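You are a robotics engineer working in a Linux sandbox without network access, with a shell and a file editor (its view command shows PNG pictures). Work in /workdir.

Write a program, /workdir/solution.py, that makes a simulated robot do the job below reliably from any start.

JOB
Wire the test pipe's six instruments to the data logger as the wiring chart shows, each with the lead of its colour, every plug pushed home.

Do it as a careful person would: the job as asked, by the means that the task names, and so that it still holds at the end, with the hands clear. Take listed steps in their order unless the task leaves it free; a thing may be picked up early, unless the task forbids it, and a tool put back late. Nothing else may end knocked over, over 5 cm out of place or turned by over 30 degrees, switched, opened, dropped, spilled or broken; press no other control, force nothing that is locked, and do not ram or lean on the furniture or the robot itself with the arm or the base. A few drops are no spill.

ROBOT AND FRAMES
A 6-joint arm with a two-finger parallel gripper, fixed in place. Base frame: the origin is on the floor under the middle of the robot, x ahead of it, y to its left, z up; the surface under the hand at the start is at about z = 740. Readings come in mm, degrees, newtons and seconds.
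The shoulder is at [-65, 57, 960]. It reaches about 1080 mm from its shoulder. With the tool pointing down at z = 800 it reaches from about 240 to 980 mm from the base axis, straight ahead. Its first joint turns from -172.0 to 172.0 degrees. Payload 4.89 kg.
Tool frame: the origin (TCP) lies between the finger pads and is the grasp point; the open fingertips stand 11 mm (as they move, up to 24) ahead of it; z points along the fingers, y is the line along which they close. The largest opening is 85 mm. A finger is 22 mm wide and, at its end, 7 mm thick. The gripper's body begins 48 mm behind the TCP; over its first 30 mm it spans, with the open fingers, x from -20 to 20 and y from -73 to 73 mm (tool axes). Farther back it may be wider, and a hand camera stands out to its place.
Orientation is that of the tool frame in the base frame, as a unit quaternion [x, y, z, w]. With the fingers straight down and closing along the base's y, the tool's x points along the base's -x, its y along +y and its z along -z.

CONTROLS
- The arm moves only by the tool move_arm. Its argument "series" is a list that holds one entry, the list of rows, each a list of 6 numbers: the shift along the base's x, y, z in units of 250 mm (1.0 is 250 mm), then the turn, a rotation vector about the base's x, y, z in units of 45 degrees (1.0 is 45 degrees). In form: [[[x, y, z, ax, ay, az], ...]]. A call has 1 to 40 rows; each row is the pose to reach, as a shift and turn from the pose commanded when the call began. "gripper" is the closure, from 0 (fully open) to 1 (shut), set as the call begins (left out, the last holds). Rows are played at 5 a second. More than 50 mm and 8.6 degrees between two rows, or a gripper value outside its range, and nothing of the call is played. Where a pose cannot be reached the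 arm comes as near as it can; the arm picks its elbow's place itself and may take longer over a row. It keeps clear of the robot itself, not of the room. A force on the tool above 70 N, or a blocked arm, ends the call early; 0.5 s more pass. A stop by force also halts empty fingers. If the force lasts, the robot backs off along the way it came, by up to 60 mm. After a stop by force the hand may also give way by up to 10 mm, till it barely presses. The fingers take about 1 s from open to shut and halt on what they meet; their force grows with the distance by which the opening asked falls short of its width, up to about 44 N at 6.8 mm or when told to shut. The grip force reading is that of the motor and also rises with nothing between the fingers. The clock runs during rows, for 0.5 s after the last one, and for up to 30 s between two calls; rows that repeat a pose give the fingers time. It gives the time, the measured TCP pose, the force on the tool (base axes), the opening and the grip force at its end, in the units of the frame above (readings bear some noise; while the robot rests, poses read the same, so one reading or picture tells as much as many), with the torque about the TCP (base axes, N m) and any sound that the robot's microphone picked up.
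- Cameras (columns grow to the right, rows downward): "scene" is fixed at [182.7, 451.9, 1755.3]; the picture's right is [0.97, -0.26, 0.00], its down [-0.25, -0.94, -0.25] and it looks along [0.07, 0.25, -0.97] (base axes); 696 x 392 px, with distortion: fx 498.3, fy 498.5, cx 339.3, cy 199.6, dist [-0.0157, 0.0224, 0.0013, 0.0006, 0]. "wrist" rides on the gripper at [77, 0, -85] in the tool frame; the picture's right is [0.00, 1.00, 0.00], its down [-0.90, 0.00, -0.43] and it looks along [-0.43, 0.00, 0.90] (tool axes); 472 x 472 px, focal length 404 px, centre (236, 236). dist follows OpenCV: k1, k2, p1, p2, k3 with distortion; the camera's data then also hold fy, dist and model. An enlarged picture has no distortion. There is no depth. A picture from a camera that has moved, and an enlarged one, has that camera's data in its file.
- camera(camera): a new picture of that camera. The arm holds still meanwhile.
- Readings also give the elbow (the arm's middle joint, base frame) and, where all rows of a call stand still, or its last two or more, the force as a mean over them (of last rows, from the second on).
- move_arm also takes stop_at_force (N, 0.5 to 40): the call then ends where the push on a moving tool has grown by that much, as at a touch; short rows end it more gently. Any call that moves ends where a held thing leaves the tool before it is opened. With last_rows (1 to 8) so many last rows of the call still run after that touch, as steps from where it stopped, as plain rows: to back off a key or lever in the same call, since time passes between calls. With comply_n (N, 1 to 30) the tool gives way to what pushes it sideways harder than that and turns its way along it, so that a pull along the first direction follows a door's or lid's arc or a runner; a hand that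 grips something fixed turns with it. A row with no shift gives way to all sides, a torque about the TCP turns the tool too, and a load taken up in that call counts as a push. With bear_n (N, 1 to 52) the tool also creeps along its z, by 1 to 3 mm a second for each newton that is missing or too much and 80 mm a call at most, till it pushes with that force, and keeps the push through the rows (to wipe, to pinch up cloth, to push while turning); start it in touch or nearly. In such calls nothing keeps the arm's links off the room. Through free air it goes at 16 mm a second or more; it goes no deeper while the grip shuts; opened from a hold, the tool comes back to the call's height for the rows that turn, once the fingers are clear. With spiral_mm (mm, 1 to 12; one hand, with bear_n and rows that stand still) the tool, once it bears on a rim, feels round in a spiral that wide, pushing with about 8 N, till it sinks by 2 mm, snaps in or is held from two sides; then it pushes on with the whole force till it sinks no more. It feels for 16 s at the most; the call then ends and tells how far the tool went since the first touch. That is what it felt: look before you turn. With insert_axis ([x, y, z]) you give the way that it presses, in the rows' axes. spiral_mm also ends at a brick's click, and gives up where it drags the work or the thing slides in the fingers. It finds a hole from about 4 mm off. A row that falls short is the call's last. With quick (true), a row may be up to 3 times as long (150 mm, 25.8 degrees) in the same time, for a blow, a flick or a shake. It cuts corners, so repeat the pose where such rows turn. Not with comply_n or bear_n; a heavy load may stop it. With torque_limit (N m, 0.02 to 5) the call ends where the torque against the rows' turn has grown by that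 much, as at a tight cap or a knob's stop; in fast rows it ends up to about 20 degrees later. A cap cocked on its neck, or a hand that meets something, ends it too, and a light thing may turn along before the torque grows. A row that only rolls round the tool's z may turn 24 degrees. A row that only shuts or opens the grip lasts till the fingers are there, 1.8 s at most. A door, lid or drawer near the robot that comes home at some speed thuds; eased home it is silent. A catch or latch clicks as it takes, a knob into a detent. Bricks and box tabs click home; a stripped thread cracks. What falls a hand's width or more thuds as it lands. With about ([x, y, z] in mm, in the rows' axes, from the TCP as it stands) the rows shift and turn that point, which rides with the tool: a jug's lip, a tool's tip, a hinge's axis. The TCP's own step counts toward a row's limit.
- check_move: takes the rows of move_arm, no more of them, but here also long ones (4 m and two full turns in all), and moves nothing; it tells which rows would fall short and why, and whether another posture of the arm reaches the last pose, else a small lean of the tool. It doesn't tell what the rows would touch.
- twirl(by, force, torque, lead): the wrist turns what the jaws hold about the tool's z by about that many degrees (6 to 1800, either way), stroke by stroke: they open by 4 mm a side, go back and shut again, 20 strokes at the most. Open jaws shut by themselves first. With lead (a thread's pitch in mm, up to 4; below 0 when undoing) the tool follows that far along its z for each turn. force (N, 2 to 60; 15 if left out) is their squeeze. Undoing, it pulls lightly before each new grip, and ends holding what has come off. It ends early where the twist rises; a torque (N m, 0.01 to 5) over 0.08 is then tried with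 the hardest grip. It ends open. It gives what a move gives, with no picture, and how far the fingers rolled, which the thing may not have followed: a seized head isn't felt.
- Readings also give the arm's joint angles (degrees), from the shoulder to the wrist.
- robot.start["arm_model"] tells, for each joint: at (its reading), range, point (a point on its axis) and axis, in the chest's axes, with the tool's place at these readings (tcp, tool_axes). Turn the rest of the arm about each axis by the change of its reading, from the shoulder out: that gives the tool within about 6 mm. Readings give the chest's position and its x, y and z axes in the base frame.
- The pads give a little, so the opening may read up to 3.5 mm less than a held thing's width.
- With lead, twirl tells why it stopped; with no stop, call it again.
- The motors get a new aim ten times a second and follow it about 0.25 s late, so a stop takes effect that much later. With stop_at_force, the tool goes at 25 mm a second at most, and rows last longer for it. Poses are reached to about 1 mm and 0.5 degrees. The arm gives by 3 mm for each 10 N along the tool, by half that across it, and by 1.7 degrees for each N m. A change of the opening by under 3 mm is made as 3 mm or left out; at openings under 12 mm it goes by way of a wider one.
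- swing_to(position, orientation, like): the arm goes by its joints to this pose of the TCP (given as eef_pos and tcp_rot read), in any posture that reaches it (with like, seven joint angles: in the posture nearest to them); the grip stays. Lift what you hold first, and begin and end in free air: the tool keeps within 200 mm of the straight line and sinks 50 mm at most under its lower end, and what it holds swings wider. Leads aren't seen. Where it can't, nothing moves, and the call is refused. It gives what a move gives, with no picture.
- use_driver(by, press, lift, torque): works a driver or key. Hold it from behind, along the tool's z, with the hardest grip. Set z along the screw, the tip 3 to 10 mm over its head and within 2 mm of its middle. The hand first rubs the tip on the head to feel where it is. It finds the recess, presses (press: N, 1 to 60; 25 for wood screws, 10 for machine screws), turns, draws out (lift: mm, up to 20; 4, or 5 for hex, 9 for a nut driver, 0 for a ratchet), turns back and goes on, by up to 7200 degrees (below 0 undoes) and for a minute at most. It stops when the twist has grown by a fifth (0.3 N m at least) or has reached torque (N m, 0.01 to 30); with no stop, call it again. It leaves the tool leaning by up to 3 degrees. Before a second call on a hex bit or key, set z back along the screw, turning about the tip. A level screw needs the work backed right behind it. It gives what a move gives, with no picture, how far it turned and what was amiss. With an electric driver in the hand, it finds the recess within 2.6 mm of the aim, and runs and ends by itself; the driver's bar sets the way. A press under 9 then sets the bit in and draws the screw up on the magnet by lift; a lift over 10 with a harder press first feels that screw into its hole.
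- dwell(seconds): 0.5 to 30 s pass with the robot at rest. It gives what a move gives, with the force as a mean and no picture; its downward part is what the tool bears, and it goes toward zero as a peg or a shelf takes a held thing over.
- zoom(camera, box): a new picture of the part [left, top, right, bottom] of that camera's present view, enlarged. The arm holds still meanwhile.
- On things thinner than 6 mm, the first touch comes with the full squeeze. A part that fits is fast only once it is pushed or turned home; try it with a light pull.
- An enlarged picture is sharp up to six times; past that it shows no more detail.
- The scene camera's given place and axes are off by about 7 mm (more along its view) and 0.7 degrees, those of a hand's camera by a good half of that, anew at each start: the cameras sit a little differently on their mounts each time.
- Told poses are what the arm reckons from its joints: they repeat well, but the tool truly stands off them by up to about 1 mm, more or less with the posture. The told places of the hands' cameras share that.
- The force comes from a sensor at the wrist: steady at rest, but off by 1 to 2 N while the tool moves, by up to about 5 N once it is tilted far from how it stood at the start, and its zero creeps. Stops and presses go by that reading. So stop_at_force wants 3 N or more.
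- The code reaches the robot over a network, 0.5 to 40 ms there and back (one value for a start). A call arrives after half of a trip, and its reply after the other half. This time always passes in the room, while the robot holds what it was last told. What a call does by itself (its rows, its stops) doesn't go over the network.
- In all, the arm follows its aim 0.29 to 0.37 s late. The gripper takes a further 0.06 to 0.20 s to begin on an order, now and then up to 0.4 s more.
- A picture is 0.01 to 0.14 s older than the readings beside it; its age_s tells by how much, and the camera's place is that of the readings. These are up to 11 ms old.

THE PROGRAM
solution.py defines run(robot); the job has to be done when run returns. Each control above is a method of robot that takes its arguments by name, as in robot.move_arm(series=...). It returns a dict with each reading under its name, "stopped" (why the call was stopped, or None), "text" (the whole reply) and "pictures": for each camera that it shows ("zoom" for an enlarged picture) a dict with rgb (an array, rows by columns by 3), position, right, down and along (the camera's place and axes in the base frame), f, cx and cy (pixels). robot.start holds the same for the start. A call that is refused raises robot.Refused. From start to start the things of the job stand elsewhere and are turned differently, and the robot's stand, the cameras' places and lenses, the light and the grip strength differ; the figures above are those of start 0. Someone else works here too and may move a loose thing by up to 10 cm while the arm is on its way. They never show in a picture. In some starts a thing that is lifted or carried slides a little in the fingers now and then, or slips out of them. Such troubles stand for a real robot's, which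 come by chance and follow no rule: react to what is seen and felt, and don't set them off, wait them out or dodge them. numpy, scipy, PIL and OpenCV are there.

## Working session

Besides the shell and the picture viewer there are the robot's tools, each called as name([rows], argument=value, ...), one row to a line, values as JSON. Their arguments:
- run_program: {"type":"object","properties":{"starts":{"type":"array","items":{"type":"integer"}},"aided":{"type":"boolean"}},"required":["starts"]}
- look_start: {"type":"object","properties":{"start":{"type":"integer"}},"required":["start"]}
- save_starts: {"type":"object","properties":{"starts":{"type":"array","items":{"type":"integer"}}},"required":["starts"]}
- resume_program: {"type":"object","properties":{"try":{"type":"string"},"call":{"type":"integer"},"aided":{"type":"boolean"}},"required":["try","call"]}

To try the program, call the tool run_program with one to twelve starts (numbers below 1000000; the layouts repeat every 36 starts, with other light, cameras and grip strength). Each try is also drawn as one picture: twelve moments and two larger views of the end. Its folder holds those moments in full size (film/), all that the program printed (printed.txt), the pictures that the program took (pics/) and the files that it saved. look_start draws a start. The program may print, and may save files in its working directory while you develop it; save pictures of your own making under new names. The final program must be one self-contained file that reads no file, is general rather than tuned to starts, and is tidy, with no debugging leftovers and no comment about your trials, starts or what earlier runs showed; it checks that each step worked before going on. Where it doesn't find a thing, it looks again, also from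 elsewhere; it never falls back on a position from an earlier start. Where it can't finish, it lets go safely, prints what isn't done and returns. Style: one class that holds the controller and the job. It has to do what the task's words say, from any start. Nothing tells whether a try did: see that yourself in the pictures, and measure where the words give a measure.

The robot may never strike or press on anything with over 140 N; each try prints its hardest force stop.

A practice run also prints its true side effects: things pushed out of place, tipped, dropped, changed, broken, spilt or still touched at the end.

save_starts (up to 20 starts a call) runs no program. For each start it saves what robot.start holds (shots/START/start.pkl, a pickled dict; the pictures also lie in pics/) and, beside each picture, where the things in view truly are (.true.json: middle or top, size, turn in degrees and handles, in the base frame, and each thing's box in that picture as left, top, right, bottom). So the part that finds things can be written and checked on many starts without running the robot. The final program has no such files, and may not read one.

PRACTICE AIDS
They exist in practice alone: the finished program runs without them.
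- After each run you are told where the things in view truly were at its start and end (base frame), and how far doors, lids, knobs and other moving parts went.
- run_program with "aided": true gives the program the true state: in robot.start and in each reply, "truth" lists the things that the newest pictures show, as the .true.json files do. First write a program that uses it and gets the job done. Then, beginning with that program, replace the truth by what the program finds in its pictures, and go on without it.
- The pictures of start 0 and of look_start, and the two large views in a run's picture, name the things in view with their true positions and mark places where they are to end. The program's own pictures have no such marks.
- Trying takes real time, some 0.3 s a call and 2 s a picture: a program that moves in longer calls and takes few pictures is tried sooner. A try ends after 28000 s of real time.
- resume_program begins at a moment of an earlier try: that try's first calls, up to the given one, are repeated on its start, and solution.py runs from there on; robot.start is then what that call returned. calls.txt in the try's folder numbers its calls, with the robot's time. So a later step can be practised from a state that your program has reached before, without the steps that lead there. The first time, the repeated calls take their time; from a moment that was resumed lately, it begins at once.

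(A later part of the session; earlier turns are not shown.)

```bash
cd /workdir && ls && cat build.sh && wc -l p*.py solution.py && cat p0_head.py p1_motion.py
```

```text
base.py
build.sh
dbg.py
mont.py
old
p0_head.py
p1_motion.py
p2_bench.py
p3_see.py
p4_chart.py
p5_plan.py
p6_act.py
pics
run_collect.py
run_main.py
run_probe.py
runs
shots
show.py
solution.py
start0
summ.py
t_chart.py
t_col.py
t_held.py
t_lead.py
t_plan.py
t_plug.py
t_rig.py
t_rig2.py
t_seat.py
t_st.py
tmp
top.py
util.py
#!/bin/bash
cd /workdir
cat p0_head.py p1_motion.py p2_bench.py p3_see.py p4_chart.py p5_plan.py p6_act.py dbg.py ${1:-run_main.py} > solution.py
python -m pyflakes solution.py 2>/dev/null || python -c "import solution"
    82 p0_head.py
   196 p1_motion.py
   165 p2_bench.py
   188 p3_see.py
    35 p4_chart.py
   200 p5_plan.py
   370 p6_act.py
  1264 solution.py
  2500 total
"""Wires the test pipe's six instruments to the data logger, as the wiring chart shows.

Lengths are in mm, angles in degrees, forces in N. The bench frame has its origin on the table under the middle of
the logger's socket face: x to the right along the pipe, y into the sockets, z up. A plug's frame has its origin in
the middle of its body: x toward the pin, y across, z up.
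"""
from collections import Counter, namedtuple

import cv2
import numpy as np
from scipy import ndimage
from scipy.optimize import isotonic_regression, least_squares
from scipy.spatial.transform import Rotation

Kind = namedtuple("Kind", "width pin hole round")
Socket = namedtuple("Socket", "name place kind light")
Plug = namedtuple("Plug", "colour pos rot score")
Grip = namedtuple("Grip", "pos rot opening cost")

BARREL = Kind(width=13.0, pin=9.5, hole=(3.2, 3.2), round=True)
JACK = Kind(width=13.0, pin=14.0, hole=(2.2, 2.2), round=True)
USB = Kind(width=15.0, pin=13.0, hole=(6.4, 4.4), round=False)

SOCKETS = (
    Socket("inlet pressure", (-300, 16, 48.8), BARREL, True),
    Socket("inlet temperature", (-240, 16, 48.8), JACK, True),
    Socket("reference meter", (-180, 16, 48.8), USB, False),
    Socket("port 1", (-100, 0, 35.8), BARREL, False),
    Socket("port 2", (-60, 0, 35.8), JACK, False),
    Socket("port 3", (-20, 0, 35.8), USB, False),
    Socket("port 4", (20, 0, 35.8), USB, False),
    Socket("port 5", (60, 0, 35.8), BARREL, False),
    Socket("port 6", (100, 0, 35.8), JACK, False),
    Socket("test meter", (180, 16, 48.8), USB, False),
    Socket("outlet pressure", (240, 16, 48.8), BARREL, True),
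    Socket("outlet temperature", (300, 16, 48.8), JACK, True),
)
HUES = {"red": 359, "orange": 24, "yellow": 47, "green": 135, "blue": 224}
COLOURS = (*HUES, "white")

TABLE_Z, LOGGER_WIDTH = 740.0, 250.0
BODY_LENGTH, BODY_HEIGHT, BODY_ROUNDING = 28.0, 13.0, 2.0
SLEEVE_LENGTH, SLEEVE_RADII = 10.0, (4.4, 2.8)
CORD_LENGTH, CORD_WIDTH, CORD_STEP = 345.0, 4.0, 6.0
FULL_OPENING, FINGER_REACH, FINGER_WIDTH = 85.0, 24.4, 22.0
WRIST_BEHIND_TCP, WRIST_ASIDE, WRIST_REACH, WRIST_ROLL = 242.0, 133.0, 795.0, 166.0
WRIST_HEIGHTS, WRIST_CLEARANCES = (60, 160, 270), (300, 345, 430)
CARRY_HEIGHT, HOVER_HEIGHT, HARDEST_PUSH = 62.0, 78.0, 36.0
WIRED_LEADS_END, SPARE_LEADS_END, SPARE_LEADS_SIDE, LEAD_SPACING = -188.0, -411.0, 320.0, 115.0
ROUNDS = 60
BLEED = 0.4
LYING_FLAT, LYING_ANYHOW = (4, 4, 0.05, 0.1, 0.1, 10), (4, 4, 4, 8, 8, 10)
HELD_AS_TAKEN, HELD_ANYHOW = (1.5, 0.5, 0.2, 0.3, 0.3, 1), (4, 0.5, 3, 0.3, 12, 1)
IN_SOCKET = (4, 1, 0.3, 0.5, 1, 3)
HELD_PLUG_BOX = (126, 200, 346, 420)
UP = np.array([0.0, 0.0, 1.0])


class Trouble(Exception):
    """A step did not work out."""


class Wiring:
    """The arm's controller and the wiring job."""

    def __init__(self, robot):
        self.robot = robot
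        self.reading = robot.start
        self.pos, self.rot = self.measured()
        self.opening = FULL_OPENING
        self.sounds = ""
        self.arm_base = np.add(robot.start["chest position"], robot.start["arm_model"]["point"][0])
        self.mount = np.zeros(6)
        self.origin, self.axes = np.array([0.0, 0.0, TABLE_Z]), np.eye(3)
        self.gains = np.ones(3, np.float32)
        self.plan = {}
        self.seated = {}
        self.loose = []
        self.overview = []
        self.setbacks, self.drawings = Counter(), Counter()
        self.tried = []

    # ---------------------------------------------------------------- geometry

    @staticmethod
    def turn(axis, degrees):
        return Rotation.from_rotvec(np.radians(degrees) * np.asarray(axis, float)).as_matrix()

    def to_base(self, points):
        return self.origin + np.asarray(points, float) @ self.axes.T

    def to_bench(self, points):
        return (np.asarray(points, float) - self.origin) @ self.axes

    def set_bench(self, x, y, z, heading):
        self.origin, self.axes = np.array([x, y, z], float), self.turn(UP, heading - 90)

    def attitude(self, yaw=0.0, pitch=0.0):
        """Tool orientation: yaw to the left of facing the sockets, fingers pitched forward from straight down."""
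        fingers_down = np.array([[0.0, -1, 0], [-1, 0, 0], [0, 0, -1]])
        return self.axes @ self.turn(UP, yaw) @ self.turn([1, 0, 0], pitch) @ fingers_down

    def stretch(self, pos, rot):
        """How far the arm is from fully stretched at this tool pose (below 0: out of comfortable reach)."""
        wrist = pos - WRIST_BEHIND_TCP * rot[:, 2] - self.arm_base
        outward = np.sqrt(max(wrist[0] ** 2 + wrist[1] ** 2 - WRIST_ASIDE ** 2, 0.0))
        lean = np.arctan2(rot[:2, 2] @ wrist[:2] / np.linalg.norm(wrist[:2]), -rot[2, 2])
        return WRIST_REACH - np.hypot(outward - 100 * np.cos(lean), wrist[2] - 100 * np.sin(lean))

    def yaw_of(self, direction):
        x, y, _ = direction @ self.axes
        return np.degrees(np.arctan2(-x, y))

    def shoulder_yaw(self, pos, rot):
        outward = pos - WRIST_BEHIND_TCP * rot[:, 2] - self.arm_base
        return self.yaw_of(outward) - np.degrees(np.arcsin(min(WRIST_ASIDE / np.hypot(*outward[:2]), 1)))

    def tool_yaw(self, pos, rot):
        """The tool's yaw, counted the way round in which the arm's last joint gets there."""
        shoulder = self.shoulder_yaw(pos, rot)
        return shoulder + (self.yaw_of(-rot[:, 0]) - shoulder + 180) % 360 - 180

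    def allowed(self, pos, rot):
        """This orientation, turned as far as needed to keep the arm's last joint off its ends."""
        roll = self.tool_yaw(pos, rot) - self.shoulder_yaw(pos, rot)
        return self.turn(UP, np.clip(roll, -WRIST_ROLL, WRIST_ROLL) - roll) @ rot

    def within_reach(self, pos, rot):
        """The nearest pose to this one at which the arm is neither stretched, folded nor twisted too far."""
        pos, wrist = np.array(pos, float), pos - WRIST_BEHIND_TCP * rot[:, 2] - self.arm_base
        distance = np.hypot(*wrist[:2])
        outward = wrist * [1, 1, 0] / distance
        pos += outward * max(np.interp(wrist[2], WRIST_HEIGHTS, WRIST_CLEARANCES) - distance, 0)
        while self.stretch(pos, rot) < 0:
            pos -= 4 * outward
        return pos, self.allowed(pos, rot)

    # ---------------------------------------------------------------- motion

    def note(self, reading):
        self.reading = reading
        self.sounds += str(reading.get("heard") or "")
        if reading["stopped"] or reading.get("heard") not in (None, "snap"): self.log("  call:", str(reading["stopped"])[:50], reading.get("heard"), self.force().round(1))  #DBG

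    def measured(self):
        return np.array(self.reading["eef_pos"], float), Rotation.from_quat(self.reading["tcp_rot"]).as_matrix()

    def force(self):
        return np.array(self.reading.get("mean force", self.reading["contact_force"]), float)

    def follow(self, poses, step=45.0, hold=0, opening=None, **options):
        """Takes the tool through these poses in straight lines; returns why it stopped early, or None."""
        rows, pos, rot = [], self.pos, self.rot
        for to_pos, to_rot in poses:
            spin = self.tool_yaw(to_pos, to_rot) - self.tool_yaw(pos, rot)
            tilt = Rotation.from_matrix(self.turn(UP, -spin) @ to_rot @ rot.T).as_rotvec(degrees=True)
            count = int(np.ceil(max(np.linalg.norm(to_pos - pos) / step, (abs(spin) + np.linalg.norm(tilt)) / 8, 1)))
            rows += [(pos + (to_pos - pos) * share, self.turn(UP, spin * share) @ self.turn(tilt, share) @ rot)
                     for share in np.arange(1, count + 1) / count]
            pos, rot = to_pos, to_rot
        rows += rows[-1:] * hold
        if opening is not None:
            self.opening = float(np.clip(opening, 0, FULL_OPENING))
            options["gripper"] = 1 - self.opening / FULL_OPENING
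        for first in range(0, len(rows), 21):
            part = rows[first:first + 21]
            series = [[*((p - self.pos) / 250).tolist(),
                       *(Rotation.from_matrix(r @ self.rot.T).as_rotvec(degrees=True) / 45).tolist()] for p, r in part]
            self.note(self.robot.move_arm(series=[series], **options))
            pos, rot = self.measured()
            if self.reading["stopped"]:
                self.pos, self.rot = pos, rot
                return self.reading["stopped"]
            self.pos, self.rot = np.array(part[-1][0], float), part[-1][1]
            if np.linalg.norm(pos - self.pos) > 8 and np.linalg.norm(self.force()) < 5:
                self.log("  resync", (pos - self.pos).round(1), [l for l in self.reading["text"].split("\n") if "short" in l])  #DBG
                aim = self.pos
                self.settle()
                if np.linalg.norm(self.pos - aim) > 8:
                    return "it fell short"
        return None

    def settle(self):
        """Waits till the arm rests in free air, and counts further moves from where it then stands."""
        for _ in range(5):
            before = self.measured()[0]
            self.note(self.robot.dwell(seconds=0.5))
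            if np.linalg.norm(self.measured()[0] - before) < 0.5:
                break
        self.pos, self.rot = self.measured()

    def move(self, pos=None, rot=None, **options):
        return self.follow([(self.pos if pos is None else np.asarray(pos, float),
                             self.rot if rot is None else rot)], **options)

    def travel(self, pos, rot, height, **options):
        """Goes to a pose with the TCP at least this high over the table while it crosses."""
        level = self.origin[2] + height
        start, end = self.pos.copy(), np.array(pos, float)
        start[2], end[2] = max(start[2], level), max(end[2], level)
        poses = [(start, self.rot)] if start[2] > self.pos[2] + 1 else []
        poses.append((end, rot))
        if end[2] > pos[2] + 1:
            poses.append((np.array(pos, float), rot))
        stopped = self.follow(poses, **options)
        if stopped:
            self.withdraw()
            raise Trouble(f"the arm was held up ({stopped})")

    def withdraw(self):
        """Raises the hand and takes the arm back to the posture that it began in."""
        start = self.robot.start
        self.move(np.r_[self.pos[:2], max(self.pos[2], TABLE_Z + 220)])
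        try:
            self.note(self.robot.swing_to(position=list(start["eef_pos"]), orientation=list(start["tcp_rot"]),
                                          like=list(start["joint angles"])))
        except self.robot.Refused as refusal:
            print(f"the arm stays where it is: {refusal}")
        self.settle()

    def look_from(self, place, yaw=0.0, pitch=0.0, opening=FULL_OPENING):
        self.travel(*self.within_reach(self.to_base(place), self.attitude(yaw, pitch)), 115, opening=opening)
        self.settle()
        return self.picture()

    # ---------------------------------------------------------------- pictures

    @staticmethod
    def view_of(picture):
        axes = np.array([picture[key] for key in ("right", "down", "along")], float).T
        return {"rgb": picture["rgb"].astype(np.float32), "pos": np.array(picture["position"], float), "axes": axes,
                "f": np.array([picture["f"], picture.get("fy", picture["f"])]),
                "centre": np.array([picture["cx"], picture["cy"]]), "dist": picture.get("dist")}

    @staticmethod
    def remounted(view, mount):
        return {**view, "pos": view["pos"] + view["axes"] @ mount[:3],
                "axes": view["axes"] @ Rotation.from_rotvec(mount[3:], degrees=True).as_matrix()}

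    def picture(self, box=None):
        """A view of the hand's camera, enlarged to the box if there is one, with the mount's error taken out."""
        if box is None:
            picture = self.robot.camera(camera="wrist")["pictures"]["wrist"]
        else:
            picture = self.robot.zoom(camera="wrist", box=[int(v) for v in box])["pictures"]["zoom"]
        view = {**self.remounted(self.view_of(picture), self.mount), "told": self.view_of(picture),
                "tool": self.measured(), "opening": self.reading["grip_width"]}
        self.keep(view)  #DBG
        return view

    @staticmethod
    def project(view, points):
        local = (np.asarray(points, float) - view["pos"]) @ view["axes"]
        xy = local[..., :2] / np.maximum(local[..., 2:], 1.0)
        if view["dist"] is not None:
            r2 = np.minimum((xy ** 2).sum(-1, keepdims=True), 2.0)
            xy = xy * (1 + view["dist"][0] * r2 + view["dist"][1] * r2 ** 2)
        return xy * view["f"] + view["centre"] - 0.5

    def sample(self, view, image, points, outside=np.nan):
        uv = self.project(view, points).astype(np.float32)
        return cv2.remap(image, uv[..., 0], uv[..., 1], cv2.INTER_LINEAR, borderValue=(outside,) * 3)

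    def unhidden(self, view):
        """1 where the picture shows the room, 0 where it may show the fingers."""
        mask = np.ones(view["rgb"].shape[:2], np.float32)
        if "tool" in view:
            pos, rot = view["tool"]
            half = view["opening"] / 2
            tip = FINGER_REACH + 2 - 12.5 * (view["opening"] / FULL_OPENING) ** 3
            for side in (-1, 1):
                corners = [(x, side * y, z) for x in (-13, 13) for y, z in
                           ((half - 1.5, tip), (half + 10, tip), (half + 32, tip - 38), (half - 1.5, tip - 45),
                            (max(half - 14, 0), tip - 70), (half + 50, tip - 70))]
                outline = self.project(view, pos + np.array(corners) @ rot.T)
                cv2.fillConvexPoly(mask, cv2.convexHull(outline.round().astype(np.int32)), 0)
        return mask
```

```bash
cd /workdir && cat p5_plan.py
```

```text
    # ---------------------------------------------------------------- surveying the table

    def open_sockets(self, colour):
        return [socket for socket in self.plan[colour] if socket not in self.seated]

    def plugs_of(self, colour):
        return [plug for plug in self.loose if plug.colour == colour]

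    def other_plugs(self, plug):
        every = self.loose + [self.seated_plug(socket) for socket in self.seated]
        return [other for other in every if other.colour != plug.colour or not self.overlap(plug, other)]

    @staticmethod
    def overlap(plug, other):
        along, across, up = np.abs((other.pos - plug.pos) @ plug.rot)
        return along < 24 and across < 9 and up < 20

    @staticmethod
    def other_colours(colour):
        return tuple(other for other in COLOURS if other != colour)

    def loose_plugs(self, views, colour):
        wanted, found, kept = len(self.open_sockets(colour)), [], []
        for view in views if wanted else []:
            for plug in self.find_plugs(view, colour):
                fit = self.fit_plug([view], plug, LYING_FLAT)
                found.append(fit._replace(score=(plug.score + fit.score) / 2))
        for plug in sorted(found, key=lambda plug: -plug.score):
            if plug.score > 0.6 and not any(self.overlap(plug, other) for other in kept):
                kept.append(plug)
        return kept[:wanted]

    def survey(self):
        """Looks over the table, farther afield where a plug is missing, and notes the loose plugs."""
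        side = 1 if self.to_bench(self.pos)[0] < 0 else -1
        self.overview = []
        for places in (((-260, -223), (0, -223), (260, -223)), ((390, -110), (130, -110), (-130, -110), (-390, -110))):
            self.overview += [self.look_from((side * x, y, 368), 0, -15) for x, y in places]
            self.loose = [plug for colour in self.plan for plug in self.loose_plugs(self.overview, colour)]
            if len(self.loose) + len(self.seated) == len(SOCKETS):
                break

    def seen(self, views, colours, points, without=None):
        """How surely each point shows one of these colours, taken from the view that looks most steeply on it."""
        shape = np.shape(points)[:-1]
        points = np.reshape(points, (1, -1, 3))
        values, slants = [], []
        for view in views:
            key = (colours, None if without is None else without.pos.tobytes())
            if key not in view:
                image = np.max([self.colours(view)[colour] for colour in colours], 0)
                if without is not None:
                    image[self.plug_mask(view, without, 1.5)] = 0
                view[key] = np.where(self.unhidden(view) > 0, image, np.nan).astype(np.float32)
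            values.append(self.sample(view, view[key], points)[0])
            ray = points[0] - view["pos"]
            slants.append(np.where(np.isnan(values[-1]), np.inf, np.hypot(*ray[:, :2].T) / np.abs(ray[:, 2])))
        return np.nan_to_num(np.take_along_axis(np.array(values), np.argmin(slants, 0)[None], 0)).reshape(shape)

    def trace(self, plug):
        """Follows the lead from the middle of a plug; returns points along it, and how far it turns to the left."""
        point = plug.pos - plug.rot[:, 0] * (BODY_LENGTH / 2 + SLEEVE_LENGTH)
        heading, floor = np.arctan2(-plug.rot[1, 0], -plug.rot[0, 0]), self.origin[2] + CORD_WIDTH / 2
        kink, bend = (a.reshape(-1, 1) for a in np.meshgrid(np.linspace(-0.5, 0.5, 11), np.linspace(-0.06, 0.06, 9)))
        points, headings, ahead = [point], [heading], np.arange(1, 13) * CORD_STEP / 3
        shown = 1
        while len(points) * CORD_STEP < CORD_LENGTH and len(points) < shown + 20:
            angles = heading + kink + bend * ahead
            arcs = point + np.cumsum(CORD_STEP / 3 * np.stack([np.cos(angles), np.sin(angles), 0 * angles], -1), 1)
            sag = np.exp(-(((len(points) - 1) * CORD_STEP + ahead) / 70) ** 2)
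            arcs[..., 2] = floor + (points[0][2] - floor) * sag
            own = self.seen(self.overview, (plug.colour,), arcs)
            scores = np.maximum(own, 0.5 * self.seen(self.overview, self.other_colours(plug.colour), arcs)).mean(1)
            best = (scores - 0.25 * np.abs(kink[:, 0]) - 1.5 * np.abs(bend[:, 0])).argmax()
            if scores[best] < 0.15:
                break
            point, heading = arcs[best, 2], angles[best, 2]
            points.append(point)
            headings.append(heading)
            shown = len(points) if own[best, :3].mean() > 0.4 else shown
        body = [plug.pos - k * CORD_STEP * plug.rot[:, 0] for k in range(4)]
        return np.array(body + points[:shown]), headings[shown - 1] - headings[0]

    def buried(self, colour):
        """How much other leads weigh on this one: about 1 for each that crosses over it, more near a plug."""
        weights = []
        for plug in self.plugs_of(colour):
            path = self.trace(plug)[0][:34]
            points = np.linspace(path[:-1], path[1:], 5)
            over = self.seen(self.overview, self.other_colours(colour), points) - self.seen(self.overview, (colour,), points)
            covered = np.minimum((over > 0.3).sum(0), 3) / 3
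            weights += [2 - spot.start / 20 for spot, in ndimage.find_objects(ndimage.label(covered > 0.5)[0])]
        return sum(weights)

    def crowding(self, plug, place, ahead):
        """How bad a spot this is for the plug to lie on, pointing this way."""
        frame = np.array([ahead, np.cross(UP, ahead), UP]).T
        patch = np.r_[place[:2], self.origin[2] + 3] + self.grid(np.arange(-24, 33, 3.0), np.arange(-24, 25, 3.0)) @ frame.T
        x, y, _ = self.to_bench(place)
        astray = max(y + 75, 0) / 25 + max(-300 - y, 0) / 25 + max(abs(x) - 340, 0) / 25
        neighbours = sum(max(40 - np.linalg.norm(other.pos - place), 0) / 25 for other in self.other_plugs(plug))
        return (8 * self.seen(self.overview, self.other_colours(plug.colour), patch).mean() + astray + neighbours
                + max(abs(self.yaw_of(ahead)) - 90, 0) / 200)

    def slack(self, colour, point, length):
        """How much of this length of cord is to spare between a point and the lead's seated plug, if it has one."""
        ends = [self.to_base(socket.place) - self.axes[:, 1] * (BODY_LENGTH + SLEEVE_LENGTH)
                for socket in self.plan[colour] if socket in self.seated]
        return min([length - np.linalg.norm(end - point) for end in ends], default=np.inf)

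    # ---------------------------------------------------------------- choosing what to take, and how

    def collides(self, pos, rot, opening, plug):
        """Whether the hand, coming down to this pose, would meet the rig or a plug other than this one."""
        hand = [(x * (12.5 if up < 36 else 22), side * (opening / 2 + share * (9 + 0.8 * max(up - 8, 0))), FINGER_REACH - up)
                for x in np.linspace(-1, 1, 5) for side in (-1, 1) for share in (-0.1, 0.5, 1) for up in range(0, 72, 7)]
        camera = [(x, y, z) for x in (35, 60, 85, 105) for y in (-25, 25) for z in (-65, -115)]
        points = pos + np.array(hand + camera) @ rot.T
        x, y, z = self.to_bench(points).T
        hit = (np.abs(x) < 345) & (y > np.where(np.abs(x) < 146, -1, 15)) & (z < 76)
        for other in self.other_plugs(plug):
            along, across, up = ((points - other.pos) @ other.rot).T
            kind = self.kind(other.colour)
            radius = np.where(np.abs(along) < BODY_LENGTH / 2 + 0.5, kind.width / 2, max(kind.hole[0], 3.5))
            hit |= (along > -26) & (along < BODY_LENGTH / 2 + kind.pin) & (np.abs(across) < radius) & (up < 8)
        return hit.any()

    def grip_on(self, views, plug, point, yaw, pitch, width):
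        """A grip round a plug's body or its cord at a point; the cost tells how much is in the fingers' way."""
        square, flat = self.attitude(yaw, pitch), self.axes @ self.turn(UP, yaw + 90)
        rot = self.allowed(point, square)
        opening = max(width + 8, 16) + BODY_LENGTH * abs(rot[:, 1] @ flat[:, 0])
        along, thin = np.linspace(-13, 13, 14), width <= CORD_WIDTH
        beside = np.array([self.grid(along, side * np.linspace(width / 2 + 2.5, opening / 2 + 8, 6), -2) for side in (-1, 1)])
        beside = self.seen(views, self.other_colours(plug.colour) if thin else COLOURS, point + beside @ flat.T, plug)
        over = self.grid(along, np.linspace(-0.3, 0.3, 4) * width, width / 2)
        over = self.seen(views, self.other_colours(plug.colour), point + over @ flat.T)
        clutter = beside.mean(1).max()
        if thin:
            clutter += self.seen(views, (plug.colour,), point + self.grid(along, (-16, -12, -8, 8, 12, 16)) @ flat.T).mean()
        clearance = -1.0 if thin else max(4.6 if clutter > 0.03 else 1.5, point[2] - self.origin[2] - 5.5)
        tip = np.r_[point[:2], self.origin[2] + clearance + FINGER_WIDTH / 2 * abs(np.sin(np.radians(pitch)))]
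        pos = tip - FINGER_REACH * rot[:, 2]
        if self.stretch(pos, rot) < 0 or self.collides(pos, rot, opening, plug):
            return Grip(pos, rot, opening, np.inf)
        repeats = sum(np.linalg.norm(point - before) < 12 for before in self.tried)
        return Grip(pos, rot, opening, clutter * (12 if thin else 1.5) + 12 * max(over.mean() - 0.02, 0) + 0.4 * repeats)

    def pitch_for(self, socket):
        """The least forward lean of the fingers with which the arm reaches a socket."""
        for pitch in range(6, 26, 2):
            rot = self.attitude(0, pitch)
            if self.stretch(self.to_base(socket.place) - 20 * rot[:, 2], rot) > 0:
                break
        return pitch

    def plugging_grip(self, views, plug, socket):
        """The best grip from which the plug can go straight into the socket."""
        least, yaw, width = self.pitch_for(socket), self.yaw_of(plug.rot[:, 0]), self.kind(plug.colour).width
        tilt = np.degrees(np.arcsin(plug.rot[2, 0]))
        grips = []
        for extra in (0, 6, 12):
            for back in (1.5, 4.5, 7.5):
                pitch = np.clip(least + extra + tilt, -5, 28)
                grip = self.grip_on(views, plug, plug.pos - back * plug.rot[:, 0], yaw, pitch, width)
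                grips.append(grip._replace(cost=grip.cost + 0.01 * (back + extra) + (abs(tilt) > 14)))
        return min(grips, key=lambda grip: grip.cost)

    def socket_for(self, plug):
        """The socket for a loose plug, so that its lead ends up without a loop."""
        sockets = self.open_sockets(plug.colour)
        if len(sockets) == 1:
            return sockets[0]
        _, turning = self.trace(plug)
        if abs(turning) < 1.5:
            mate = [other for other in self.plugs_of(plug.colour) if other is not plug]
            turning = (mate[0].pos - plug.pos) @ self.axes[:, 0] if mate else turning
        return sockets[0] if turning > 0 else sockets[1]

    def choose(self):
        """The next colour, plug and socket: a started lead first, then one that lies on top and will cover no plug."""
        options = []
        for colour, (left, right) in self.plan.items():
            plugs, wanted = self.plugs_of(colour), self.open_sockets(colour)
            order = 0.7 * self.setbacks[colour]
            if len(wanted) == 2:
                covers = sum(left.place[0] < x < right.place[0] and y > WIRED_LEADS_END for x, y, _ in
                             (self.to_bench(plug.pos) for plug in self.loose if plug.colour != colour))
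                order += 4 + 0.3 * covers + self.buried(colour)
            if wanted and not plugs:
                options.append((order + 2.5, len(options), colour, None, wanted[0]))
            for plug in plugs:
                socket = self.socket_for(plug)
                drag = max([np.linalg.norm(self.to_bench(mate.pos) - socket.place) - 240
                            for mate in plugs if mate is not plug] + [0])
                cost = min(self.plugging_grip(self.overview, plug, socket).cost, 1.0) + 3 * max(0.85 - plug.score, 0)
                options.append((order + cost + min(drag / 150, 0.8), len(options), colour, plug, socket))
        self.log("options", " ".join(f"{p.colour[0]}({self.to_bench(p.pos)[0]:.0f},{self.to_bench(p.pos)[1]:.0f},{self.yaw_of(p.rot[:,0]):.0f}|{p.score:.2f})>{s.place[0]}:{c:.2f}" if p else f"{k}?:{c:.2f}" for c, _, k, p, s in sorted(options)))  #DBG
        return min(options)[2:]
```

```bash
cd /workdir && cat p6_act.py dbg.py run_main.py
```

```text
    # ---------------------------------------------------------------- taking and putting down

    def hover(self, point, yaw, pitch):
        """Brings the half-open fingers over a point of the bench; returns the view from there."""
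        rot = self.attitude(yaw, pitch)
        tip = np.r_[point[:2], self.origin[2] + HOVER_HEIGHT]
        self.travel(*self.within_reach(tip - FINGER_REACH * rot[:, 2], rot), HOVER_HEIGHT + 35, opening=40)
        self.settle()
        return self.picture()

    def inspect(self, plug, pitch):
        """Looks at a plug from beside and from straight over it; returns its pose and the two views."""
        yaw = self.yaw_of(plug.rot[:, 0])
        flat = self.axes @ self.turn(UP, yaw + 90)
        outward = (plug.pos - self.arm_base) * [1, 1, 0]
        side = np.copysign(60, flat[:, 1] @ outward * (550 - np.linalg.norm(outward)))
        place = self.to_bench(plug.pos + flat @ [10 - pitch * 1.5, side, 0])
        views = [self.look_from((*place[:2], 135), yaw, pitch, 40)]
        near = [other for other in self.find_plugs(views[0], plug.colour) if self.overlap(plug, other)
                and other.rot[:, 0] @ plug.rot[:, 0] > 0.8]
        plug = self.fit_plug(views, near[0] if near else plug, LYING_FLAT)
        if plug.score > 0.3:
            views.append(self.hover(plug.pos, yaw, pitch))
            free, plug = self.fit_plug(views, plug, LYING_ANYHOW), self.fit_plug(views, plug, LYING_FLAT)
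            self.log("inspect", plug.colour, self.to_bench(free.pos).round(1), Rotation.from_matrix(self.axes.T @ free.rot).as_euler("ZYX", degrees=True).round(1), round(free.score, 2), round(plug.score, 2))  #DBG
            if free.pos[2] - plug.pos[2] > 1.5 or abs(free.rot[2, 0]) > 0.1:
                plug = free
        if plug.score <= 0.3:
            raise Trouble(f"the {plug.colour} plug is not where it was seen")
        return plug, views

    def grasp(self, grip, widths):
        """Goes down on a grip and shuts the fingers, which must then stand within these widths."""
        self.move(grip.pos + UP * (self.pos[2] - grip.pos[2]), grip.rot, opening=grip.opening, hold=2)
        if self.move(grip.pos, step=5, hold=1, stop_at_force=6) and self.pos[2] > grip.pos[2] + 3:
            raise Trouble("the fingers met something on the way down")
        force = self.force().round(1)  #DBG
        self.move(opening=0)
        self.log("grasp", self.to_bench(self.measured()[0]).round(1), round(grip.cost, 2), force, self.force().round(1), self.reading["grip_width"], self.reading["finger_force"])  #DBG
        if not widths[0] < self.reading["grip_width"] < widths[1]:
            raise Trouble("the fingers did not shut on what they were meant to")

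    def take_plug(self, plug, grip):
        """Grips a plug's body; returns its pose in the tool's frame."""
        width = self.kind(plug.colour).width
        self.tried.append(plug.pos)
        self.grasp(grip, (width - 1.2, width + 1.2))
        held = self.in_hand(plug)
        return held._replace(pos=held.pos * [1, 0, 1])

    def take_cord(self, plug, point, yaw):
        """Finds a plug's cord near a point, from straight over it, and grips it there."""
        self.tried.append(point)
        view = self.hover(point, yaw, 0)
        frames = [(aside, skew) for aside in range(-12, 13) for skew in range(-20, 21, 5)]
        strips = [point + self.grid(np.arange(-9, 10, 3.0), aside + np.array([-1.5, 0, 1.5]))
                  @ (self.axes @ self.turn(UP, yaw + skew + 90)).T for aside, skew in frames]
        cover = self.seen([view], (plug.colour,), np.array(strips)).mean(1)
        best = (cover - np.abs(frames) @ [0.01, 0.001]).argmax()
        grip = self.grip_on([view], plug, strips[best].mean(0), yaw + frames[best][1], 0, CORD_WIDTH)
        if cover[best] < 0.5 or grip.cost == np.inf:
            raise Trouble(f"the {plug.colour} cord is not where it was seen")
        self.grasp(grip, (1.0, 7.0))

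    def let_go(self):
        """Eases any push, opens the fingers a little and lifts the hand straight up."""
        self.move(*self.measured())
        if self.opening == 0:
            self.move(opening=max(self.reading["grip_width"] + 8, 16))
        self.move(np.r_[self.pos[:2], max(self.pos[2], self.origin[2] + HOVER_HEIGHT + 25)], step=15)

    def put_down(self, plug, held):
        """Lays the held plug on a clear spot of the table, drawing it backward as it comes down."""
        x, y, _ = self.to_bench(self.in_room(held).pos)
        spots = [self.to_base((x + dx, depth, BODY_HEIGHT / 2)) for dx in range(-120, 121, 20) for depth in range(-260, -79, 20)]
        spot = self.to_bench(min(spots, key=lambda spot: self.crowding(plug, spot, self.axes[:, 1])
                                 + np.linalg.norm(self.to_bench(spot)[:2] - (x, y)) / 400
                                 + max(70 - self.slack(held.colour, spot, CORD_LENGTH), 0) / 10))
        self.log("put down", spot.round())  #DBG
        away = self.pos + self.axes[:, 1] * min(-55 - y, 0)
        over, rot = self.tool_pose(held, (spot[0], min(spot[1] + 35, -55), CARRY_HEIGHT))
        self.follow([(away, self.rot), (np.r_[away[:2], over[2]], self.rot), (over, rot)], step=10, stop_at_force=12)
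        low = self.origin[2] + FINGER_REACH * -self.rot[2, 2] + FINGER_WIDTH / 2 * abs(self.rot[2, 0]) + 1.5
        self.move(np.r_[self.pos[:2], low + 6], step=5, stop_at_force=6)
        self.move(self.pos - 35 * self.axes[:, 1], step=5, stop_at_force=6)
        self.move(np.r_[self.pos[:2], low], step=2, stop_at_force=4)
        self.move(opening=40)
        self.picture()  #DBG

    # ---------------------------------------------------------------- arranging the leads

    def cord_grips(self, plug, path, indices):
        """The ways to grip a cord at these points of its path: index, direction to the plug, yaw and cost."""
        for k in indices:
            if k + 2 < len(path):
                ahead = (path[k - 2] - path[k + 2]) * [1, 1, 0]
                yaw = (self.yaw_of(ahead) + 90) % 180 - 90
                cost = self.grip_on(self.overview, plug, path[k], yaw, 0, CORD_WIDTH).cost
                if cost < np.inf:
                    yield k, ahead / np.linalg.norm(ahead), yaw, cost

    def crossing(self, colours, start, end):
        """How much of these leads lies across the fingers' way from one point of the table to another."""
        frame = self.axes @ self.turn(UP, self.yaw_of(end - start) + 90)
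        lane = start + self.grid(np.arange(0, np.linalg.norm(end - start) + 16, 2.0), np.arange(-14, 15, 4.0)) @ frame.T
        across = self.seen(self.overview, colours, lane).reshape(8, -1).mean(0) if colours else np.zeros(1)
        return ndimage.uniform_filter1d(across, 8).max()

    def draw_back(self, colour, x):
        """Takes a loose lead by the middle of its cord and draws it to its place, far from the sockets."""
        self.drawings[colour] += 1
        options, middle = [], round((CORD_LENGTH / 2 + BODY_LENGTH / 2 + SLEEVE_LENGTH) / CORD_STEP)
        end, wired = self.to_base((x, SPARE_LEADS_END, FINGER_REACH + 17)), tuple(c for c in self.plan if not self.open_sockets(c))
        for plug in self.plugs_of(colour):
            path, _ = self.trace(plug)
            for k, _, yaw, cost in self.cord_grips(plug, path, range(middle - 8, middle + 9)):
                if (plug.pos - path[k]) @ self.axes[:, 1] > 0 and self.crossing(wired, path[k], end) < 0.05:
                    options.append((cost + abs(k - middle) / 12, len(options), plug, path[k], yaw))
        if not options:
            raise Trouble(f"the {colour} cord can't be taken near its middle")
        cost, _, plug, point, yaw = min(options)
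        self.log("draw", colour, round(cost, 2), self.to_bench(point).round(), round(yaw), round(x))  #DBG
        self.take_cord(plug, point, yaw)
        end, rot = self.within_reach(end, self.attitude(np.copysign(90, yaw)))
        self.follow([(np.r_[self.pos[:2], end[2]], self.rot), (end, rot)], step=10, stop_at_force=8)
        self.log("drawn", self.to_bench(self.pos).round(), self.force().round(1), self.reading["grip_width"])  #DBG

    def lead_in_the_way(self):
        """The unwired lead to draw back next, lest wired ones come to lie on its plugs, and its place in the row."""
        places = {colour: self.to_bench(np.concatenate([self.trace(plug)[0] for plug in self.plugs_of(colour)]))
                  for colour in self.plan if self.plugs_of(colour)}
        near = [colour for colour in places if places[colour][:, 1].max() > WIRED_LEADS_END and self.drawings[colour] < 3]
        self.log("places", " ".join(f"{p.colour[0]}({self.to_bench(p.pos)[0]:.0f},{self.to_bench(p.pos)[1]:.0f},{self.yaw_of(p.rot[:,0]):.0f}|{p.score:.2f})" for p in self.loose), {c: self.buried(c) for c in near})  #DBG
        if not near or any(len(self.open_sockets(colour)) == 1 for colour in self.plan):
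            return None
        colour = min(near, key=lambda colour: 2 * self.drawings[colour] + self.buried(colour) + places[colour][:, 1].mean() / 300)
        row = sorted(places, key=lambda colour: places[colour][:, 0].mean())
        steps = LEAD_SPACING * np.arange(len(row))
        first = isotonic_regression([places[colour][:, 0].mean() for colour in row] - steps).x
        return colour, (np.clip(first, -SPARE_LEADS_SIDE, SPARE_LEADS_SIDE - steps[-1]) + steps)[row.index(colour)]

    def tug(self, colour, plug):
        """Draws a plug that can't be taken where it lies, or can't be made out, into the open by its cord."""
        if plug is None:
            mates = [self.seated_plug(socket) for socket in self.plan[colour] if socket in self.seated]
            if not mates:
                raise Trouble(f"the {colour} lead is not in sight")
            path = self.trace(mates[0])[0][::-1]
            plug = Plug(colour, path[0], np.eye(3), 0.0)
        else:
            path, _ = self.trace(plug)
        options = []
        for k, ahead, yaw, cost in self.cord_grips(plug, path, range(6, 40)):
            for swing in range(-60, 61, 20):
                for steps in (8, 12, 17):
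                    way = np.r_[path[:k], path[k] - np.outer(np.arange(steps + 1) * CORD_STEP, self.turn(UP, swing) @ ahead)]
                    pointing = (way[steps] - way[steps + 4]) * [1, 1, 0]
                    spot = self.crowding(plug, way[steps], pointing / np.linalg.norm(pointing))
                    taut = max(25 - self.slack(colour, way[-1], CORD_LENGTH - (k - 4) * CORD_STEP), 0) / 10
                    risk = taut + 15 * self.crossing(self.other_colours(colour), path[k], way[-1])
                    roll = yaw + swing - self.shoulder_yaw(way[-1], self.attitude())
                    if abs(roll) < WRIST_ROLL and self.to_bench(way[-1])[1] < -60:
                        effort = k / 30 + abs(swing) / 200 + steps / 100
                        options.append((cost + spot + risk + effort, k, yaw, swing, tuple(way[-1] - path[k])))
        if not options:
            raise Trouble(f"the {colour} cord can't be taken anywhere")
        cost, k, yaw, swing, pull = min(options)
        self.log("tug", colour, round(cost, 2), k, self.to_bench(path[k]).round(), round(yaw), swing, (np.array(pull) @ self.axes).round())  #DBG
        self.take_cord(plug, path[k], yaw)
        self.follow([(self.pos + 6 * UP, self.rot), (self.pos + 6 * UP + pull, self.turn(UP, swing) @ self.rot)],
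                    step=5, stop_at_force=8)
        self.log("tugged", self.force().round(1), self.reading["grip_width"])  #DBG
        self.picture()  #DBG

    # ---------------------------------------------------------------- plugging in

    def in_hand(self, plug):
        """A plug's pose in the tool's frame, given that the pads square it."""
        pos, rot = self.measured()
        ahead = plug.rot[:, 0] @ rot * [1, 0, 1]
        ahead /= np.linalg.norm(ahead)
        across = np.array([0, np.sign(plug.rot[:, 1] @ rot[:, 1]), 0])
        return plug._replace(pos=(plug.pos - pos) @ rot, rot=np.array([ahead, across, np.cross(ahead, across)]).T)

    def in_room(self, held):
        pos, rot = self.measured()
        return held._replace(pos=pos + rot @ held.pos, rot=rot @ held.rot)

    def look_at_held(self, held):
        """Measures how the plug sits in the fingers now."""
        view, expected = self.picture(HELD_PLUG_BOX), self.in_room(held)
        plug = self.fit_plug([view], expected, HELD_AS_TAKEN, (4.0, 2.0, 1.0))
        free = self.fit_plug([view], expected, HELD_ANYHOW, (6.0, 3.0, 1.5, 1.0))
        for q in (plug, free): self.log("held", ((q.pos - expected.pos) @ q.rot).round(2), Rotation.from_matrix(expected.rot.T @ q.rot).as_rotvec(degrees=True).round(1), round(q.score, 2))  #DBG
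        if np.linalg.norm(plug.pos - expected.pos) > 2.5 or free.score > plug.score + 0.15:
            plug = free
        if plug.score < 0.4 or not -8 < np.degrees(np.arcsin(plug.rot[:, 0] @ self.rot[:, 2])) < 38:
            raise Trouble(f"the {held.colour} plug sits badly in the fingers")
        return self.in_hand(plug)

    def tool_pose(self, held, place):
        """The tool pose that puts the held plug at this place of the bench, level and facing the sockets."""
        rot = self.axes @ self.turn(UP, 90) @ held.rot.T
        return self.to_base(place) - rot @ held.pos, rot

    def before_socket(self, held, socket, gap, aside=(0, 0)):
        """The tool pose that leaves this gap between the plug's body and the socket's face."""
        return self.tool_pose(held, np.add(socket.place, (aside[0], -BODY_LENGTH / 2 - gap, aside[1])))

    def offset(self, held, socket):
        """The gap between the held plug's body and the socket's face, and how far it stands aside and above."""
        x, y, z = self.to_bench(self.in_room(held).pos) - socket.place
        return -y - BODY_LENGTH / 2, (x, z)

    def carry(self, held, socket, backward):
        """Draws the held plug back this far, lifts it over the others and brings it just before its socket."""
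        plug = self.in_room(held)
        drawn = 2 * UP - backward * plug.rot[:, 0] * [1, 1, 0]
        _, y, z = self.to_bench(plug.pos + drawn)
        lifted = self.pos + drawn + UP * (CARRY_HEIGHT - z)
        arrival, rot = self.before_socket(held, socket, socket.kind.pin + 7)
        poses = [(self.pos + 2 * UP, self.rot), (self.pos + drawn, self.rot), (lifted, self.rot),
                 (lifted + self.axes[:, 1] * min(-55 - y, 0), self.rot),
                 self.tool_pose(held, (socket.place[0], -55, CARRY_HEIGHT)),
                 (arrival + UP * (CARRY_HEIGHT - socket.place[2]), rot), (arrival, rot)]
        stopped = self.follow(poses, step=15, stop_at_force=9)
        if stopped or self.reading["grip_width"] < self.kind(held.colour).width - 3.5:
            raise Trouble(f"the {held.colour} plug did not arrive ({stopped})")
        self.settle()

    def enter(self, held, socket, aside):
        """Feeds the pin to the socket; returns whether it went in."""
        pin = socket.kind.pin
        if self.move(*self.before_socket(held, socket, pin + 3, aside), step=5):
            raise Trouble(f"the {held.colour} plug can't be brought before {socket.name}")
        self.settle()
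        self.move(*self.before_socket(held, socket, pin + 2, aside))
        self.move(*self.before_socket(held, socket, pin - 6, aside), step=2, hold=2)
        self.log("enter", aside, round(pin - self.offset(held, socket)[0], 1), np.round(self.offset(held, socket)[1], 1), (self.force() @ self.axes).round(1))  #DBG
        return self.offset(held, socket)[0] < pin - 1.5

    def push_home(self, held, socket):
        """Pushes the entered plug on, yielding sideways, till it snaps in or the force is used up."""
        snaps = self.sounds.count("snap")
        for beyond in (2, 5, 8, 11, 14):
            stopped = self.move(*self.before_socket(held, socket, -beyond, self.offset(held, socket)[1]),
                                step=2, hold=2, stop_at_force=HARDEST_PUSH - 6)
            self.log("push", beyond, round(self.offset(held, socket)[0], 1), np.round(self.offset(held, socket)[1], 1), (self.force() @ self.axes).round(1), self.reading.get("heard"))  #DBG
            snapped, push = self.sounds.count("snap") > snaps, -self.force() @ self.axes[:, 1]
            if stopped or push > (12 if snapped else HARDEST_PUSH - 6):
                break
        return snapped

    def plug_in(self, held, socket):
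        """Feels for the socket's mouth, allowing for a plug that has tipped in the fingers, and pushes it home."""
        for tip, aside in ((0, (0, 0)), (0, (0, 2)), (7, (0, 0)), (0, (0, -2)), (14, (0, 0)), (-7, (0, 0)),
                           (0, (2.5, 0)), (0, (-2.5, 0))):
            guess = held._replace(rot=held.rot @ self.turn([0, -1, 0], tip))
            if self.stretch(*self.before_socket(guess, socket, 0)) < -15:
                continue
            self.log("tip", tip) if tip else None  #DBG
            if self.enter(guess, socket, aside) and self.push_home(guess, socket):
                return
            self.picture(HELD_PLUG_BOX)  #DBG
            gap, _ = self.offset(guess, socket)
            self.move(self.measured()[0] - self.axes[:, 1] * (socket.kind.pin + 4 - gap), step=3)
        raise Trouble(f"the {held.colour} plug does not go into {socket.name}")

    # ---------------------------------------------------------------- checking

    def look_at_seat(self, socket):
        """The plug in a socket, how far it seems to stand out of it, and the view; no plug if none is there."""
        seat = self.seated_plug(socket)
        view = self.hover(seat.pos, 0, self.pitch_for(socket))
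        plug = max((self.fit_plug([view], seat._replace(pos=seat.pos - out * seat.rot[:, 0]), IN_SOCKET)
                    for out in (0, 4, 8)), key=lambda plug: plug.score)
        self.log("seat", socket.name, ((seat.pos - plug.pos) @ seat.rot).round(2), round(plug.score, 2))  #DBG
        return plug if plug.score > 0.35 else None, (seat.pos - plug.pos) @ seat.rot[:, 0], view

    def check_seat(self, socket):
        """Keeps a socket among the wired ones only if its plug is home; one that has crept out is pushed in again."""
        gap_before = self.seated.pop(socket)
        plug, gap, view = self.look_at_seat(socket)
        if plug and gap > gap_before + 0.8:
            self.log("REPUSH", socket.name)  #DBG
            pitch = self.pitch_for(socket)
            rot = self.attitude(0, pitch)
            grip = Grip(plug.pos - 3 * plug.rot[:, 0] - (FINGER_REACH - 4) * rot[:, 2], rot, self.kind(plug.colour).width + 8, 0.0)
            self.push_home(self.take_plug(plug, grip), socket)
            self.let_go()
            plug, gap, view = self.look_at_seat(socket)
        if not plug or gap > 3.5:
            raise Trouble(f"{socket.name} has lost its plug")
        self.seated[socket] = gap

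    def check_seats(self):
        """Goes over all wired sockets; returns whether the job is done."""
        self.sounds = ""
        for socket in SOCKETS:
            if socket in self.seated:
                self.attempt(self.check_seat, socket)
        return len(self.seated) == len(SOCKETS) and "pop" not in self.sounds

    # ---------------------------------------------------------------- the job

    def attempt(self, step, *arguments):
        """Carries out a step, and leaves the hand empty and raised whether it works out or not."""
        try:
            step(*arguments)
        except Trouble as trouble:
            self.log("TROUBLE", trouble)  #DBG
            print(f"setback: {trouble}")
        if self.opening == 0 or self.to_bench(self.pos)[2] < HOVER_HEIGHT:
            self.let_go()

    def wire_next(self):
        """Seats one more plug, or makes one easier to take."""
        self.survey()
        lead = self.lead_in_the_way()
        if lead:
            return self.draw_back(*lead)
        colour, plug, socket = self.choose()
        self.setbacks[colour] += 1
        if plug is None or self.setbacks[colour] % 3 == 0:
            return self.tug(colour, plug)
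        plug, views = self.inspect(plug, self.pitch_for(socket))
        grip = self.plugging_grip(views, plug, socket)
        if grip.cost > 0.8:
            self.log("blocked", grip.cost)  #DBG
            return self.tug(colour, plug)
        nose = plug.pos + self.grid(np.arange(4, 38, 2.0), np.arange(-10, 11, 2.0), 3) @ plug.rot.T
        covered = self.seen(views, tuple(HUES), nose, plug).mean() > 0.02
        held = self.take_plug(plug, grip)
        try:
            self.carry(held, socket, 35 if covered else 0)
            held = self.look_at_held(held)
            self.fault("put_down", socket)  #DBG
            self.plug_in(held, socket)
        except Trouble as trouble:
            self.log("TROUBLE (held)", trouble)  #DBG
            if self.reading["grip_width"] > CORD_WIDTH / 2:
                self.put_down(plug, held)
            raise
        self.log("SEATED", colour, socket.name, covered)  #DBG
        self.fault("pull", socket)  #DBG
        self.let_go()
        self.seated[socket] = 1.4
        self.check_seat(socket)
        self.setbacks[colour] = 0

    def work(self):
        try:
            self.find_bench()
            self.read_chart()
            for _ in range(ROUNDS):
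                if len(self.seated) < len(SOCKETS) and "pop" not in self.sounds:
                    self.attempt(self.wire_next)
                elif self.check_seats():
                    break
        except (Trouble, self.robot.Refused) as trouble:
            print(f"stopped: {trouble}")
        self.finish()

    def finish(self):
        self.let_go()
        self.withdraw()
        missing = [socket.name for socket in SOCKETS if socket not in self.seated]
        self.log("END", missing)  #DBG
        print(f"not wired: {', '.join(missing)}" if missing else "all six instruments are wired")
    def log(self, *a):  #DBG
        print(f"[{self.reading['time']:.0f} v{getattr(self, 'nviews', 0)}]", *a, file=open("log.txt", "a"))  #DBG
    def keep(self, view):  #DBG
        import pickle, os  #DBG
        self.nviews = getattr(self, "nviews", 0) + 1  #DBG
        os.makedirs("views", exist_ok=True)  #DBG
        v = {k: x for k, x in view.items() if k != "told"}  #DBG
        v["rgb"] = cv2.imencode(".png", view["rgb"].astype(np.uint8))[1]  #DBG
        v["bench"] = (self.origin, self.axes, self.mount)  #DBG
        v["state"] = (self.gains, [(SOCKETS.index(s), c) for s, c in self.seated.items()])  #DBG
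        v["toldpose"] = (view["told"]["pos"], view["told"]["axes"])  #DBG
        pickle.dump(v, open(f"views/{self.nviews:03d}.pkl", "wb"))  #DBG
    FAULTS = {}  #DBG
    def fault(self, what, socket):  #DBG
        done = self.__dict__.setdefault("faults", set())  #DBG
        how = self.FAULTS.get((what, socket.name))  #DBG
        if how and (what, socket) not in done:  #DBG
            done.add((what, socket))  #DBG
            self.log("FAULT", what, socket.name, how)  #DBG
            if what == "put_down":  #DBG
                raise Trouble("test")  #DBG
            self.move(*self.measured())  #DBG
            self.move(self.pos - how * self.axes[:, 1], step=1, hold=2)  #DBG
            self.log("pulled", (self.force() @ self.axes).round(1))  #DBG


def run(robot):
    Wiring(robot).work()
```

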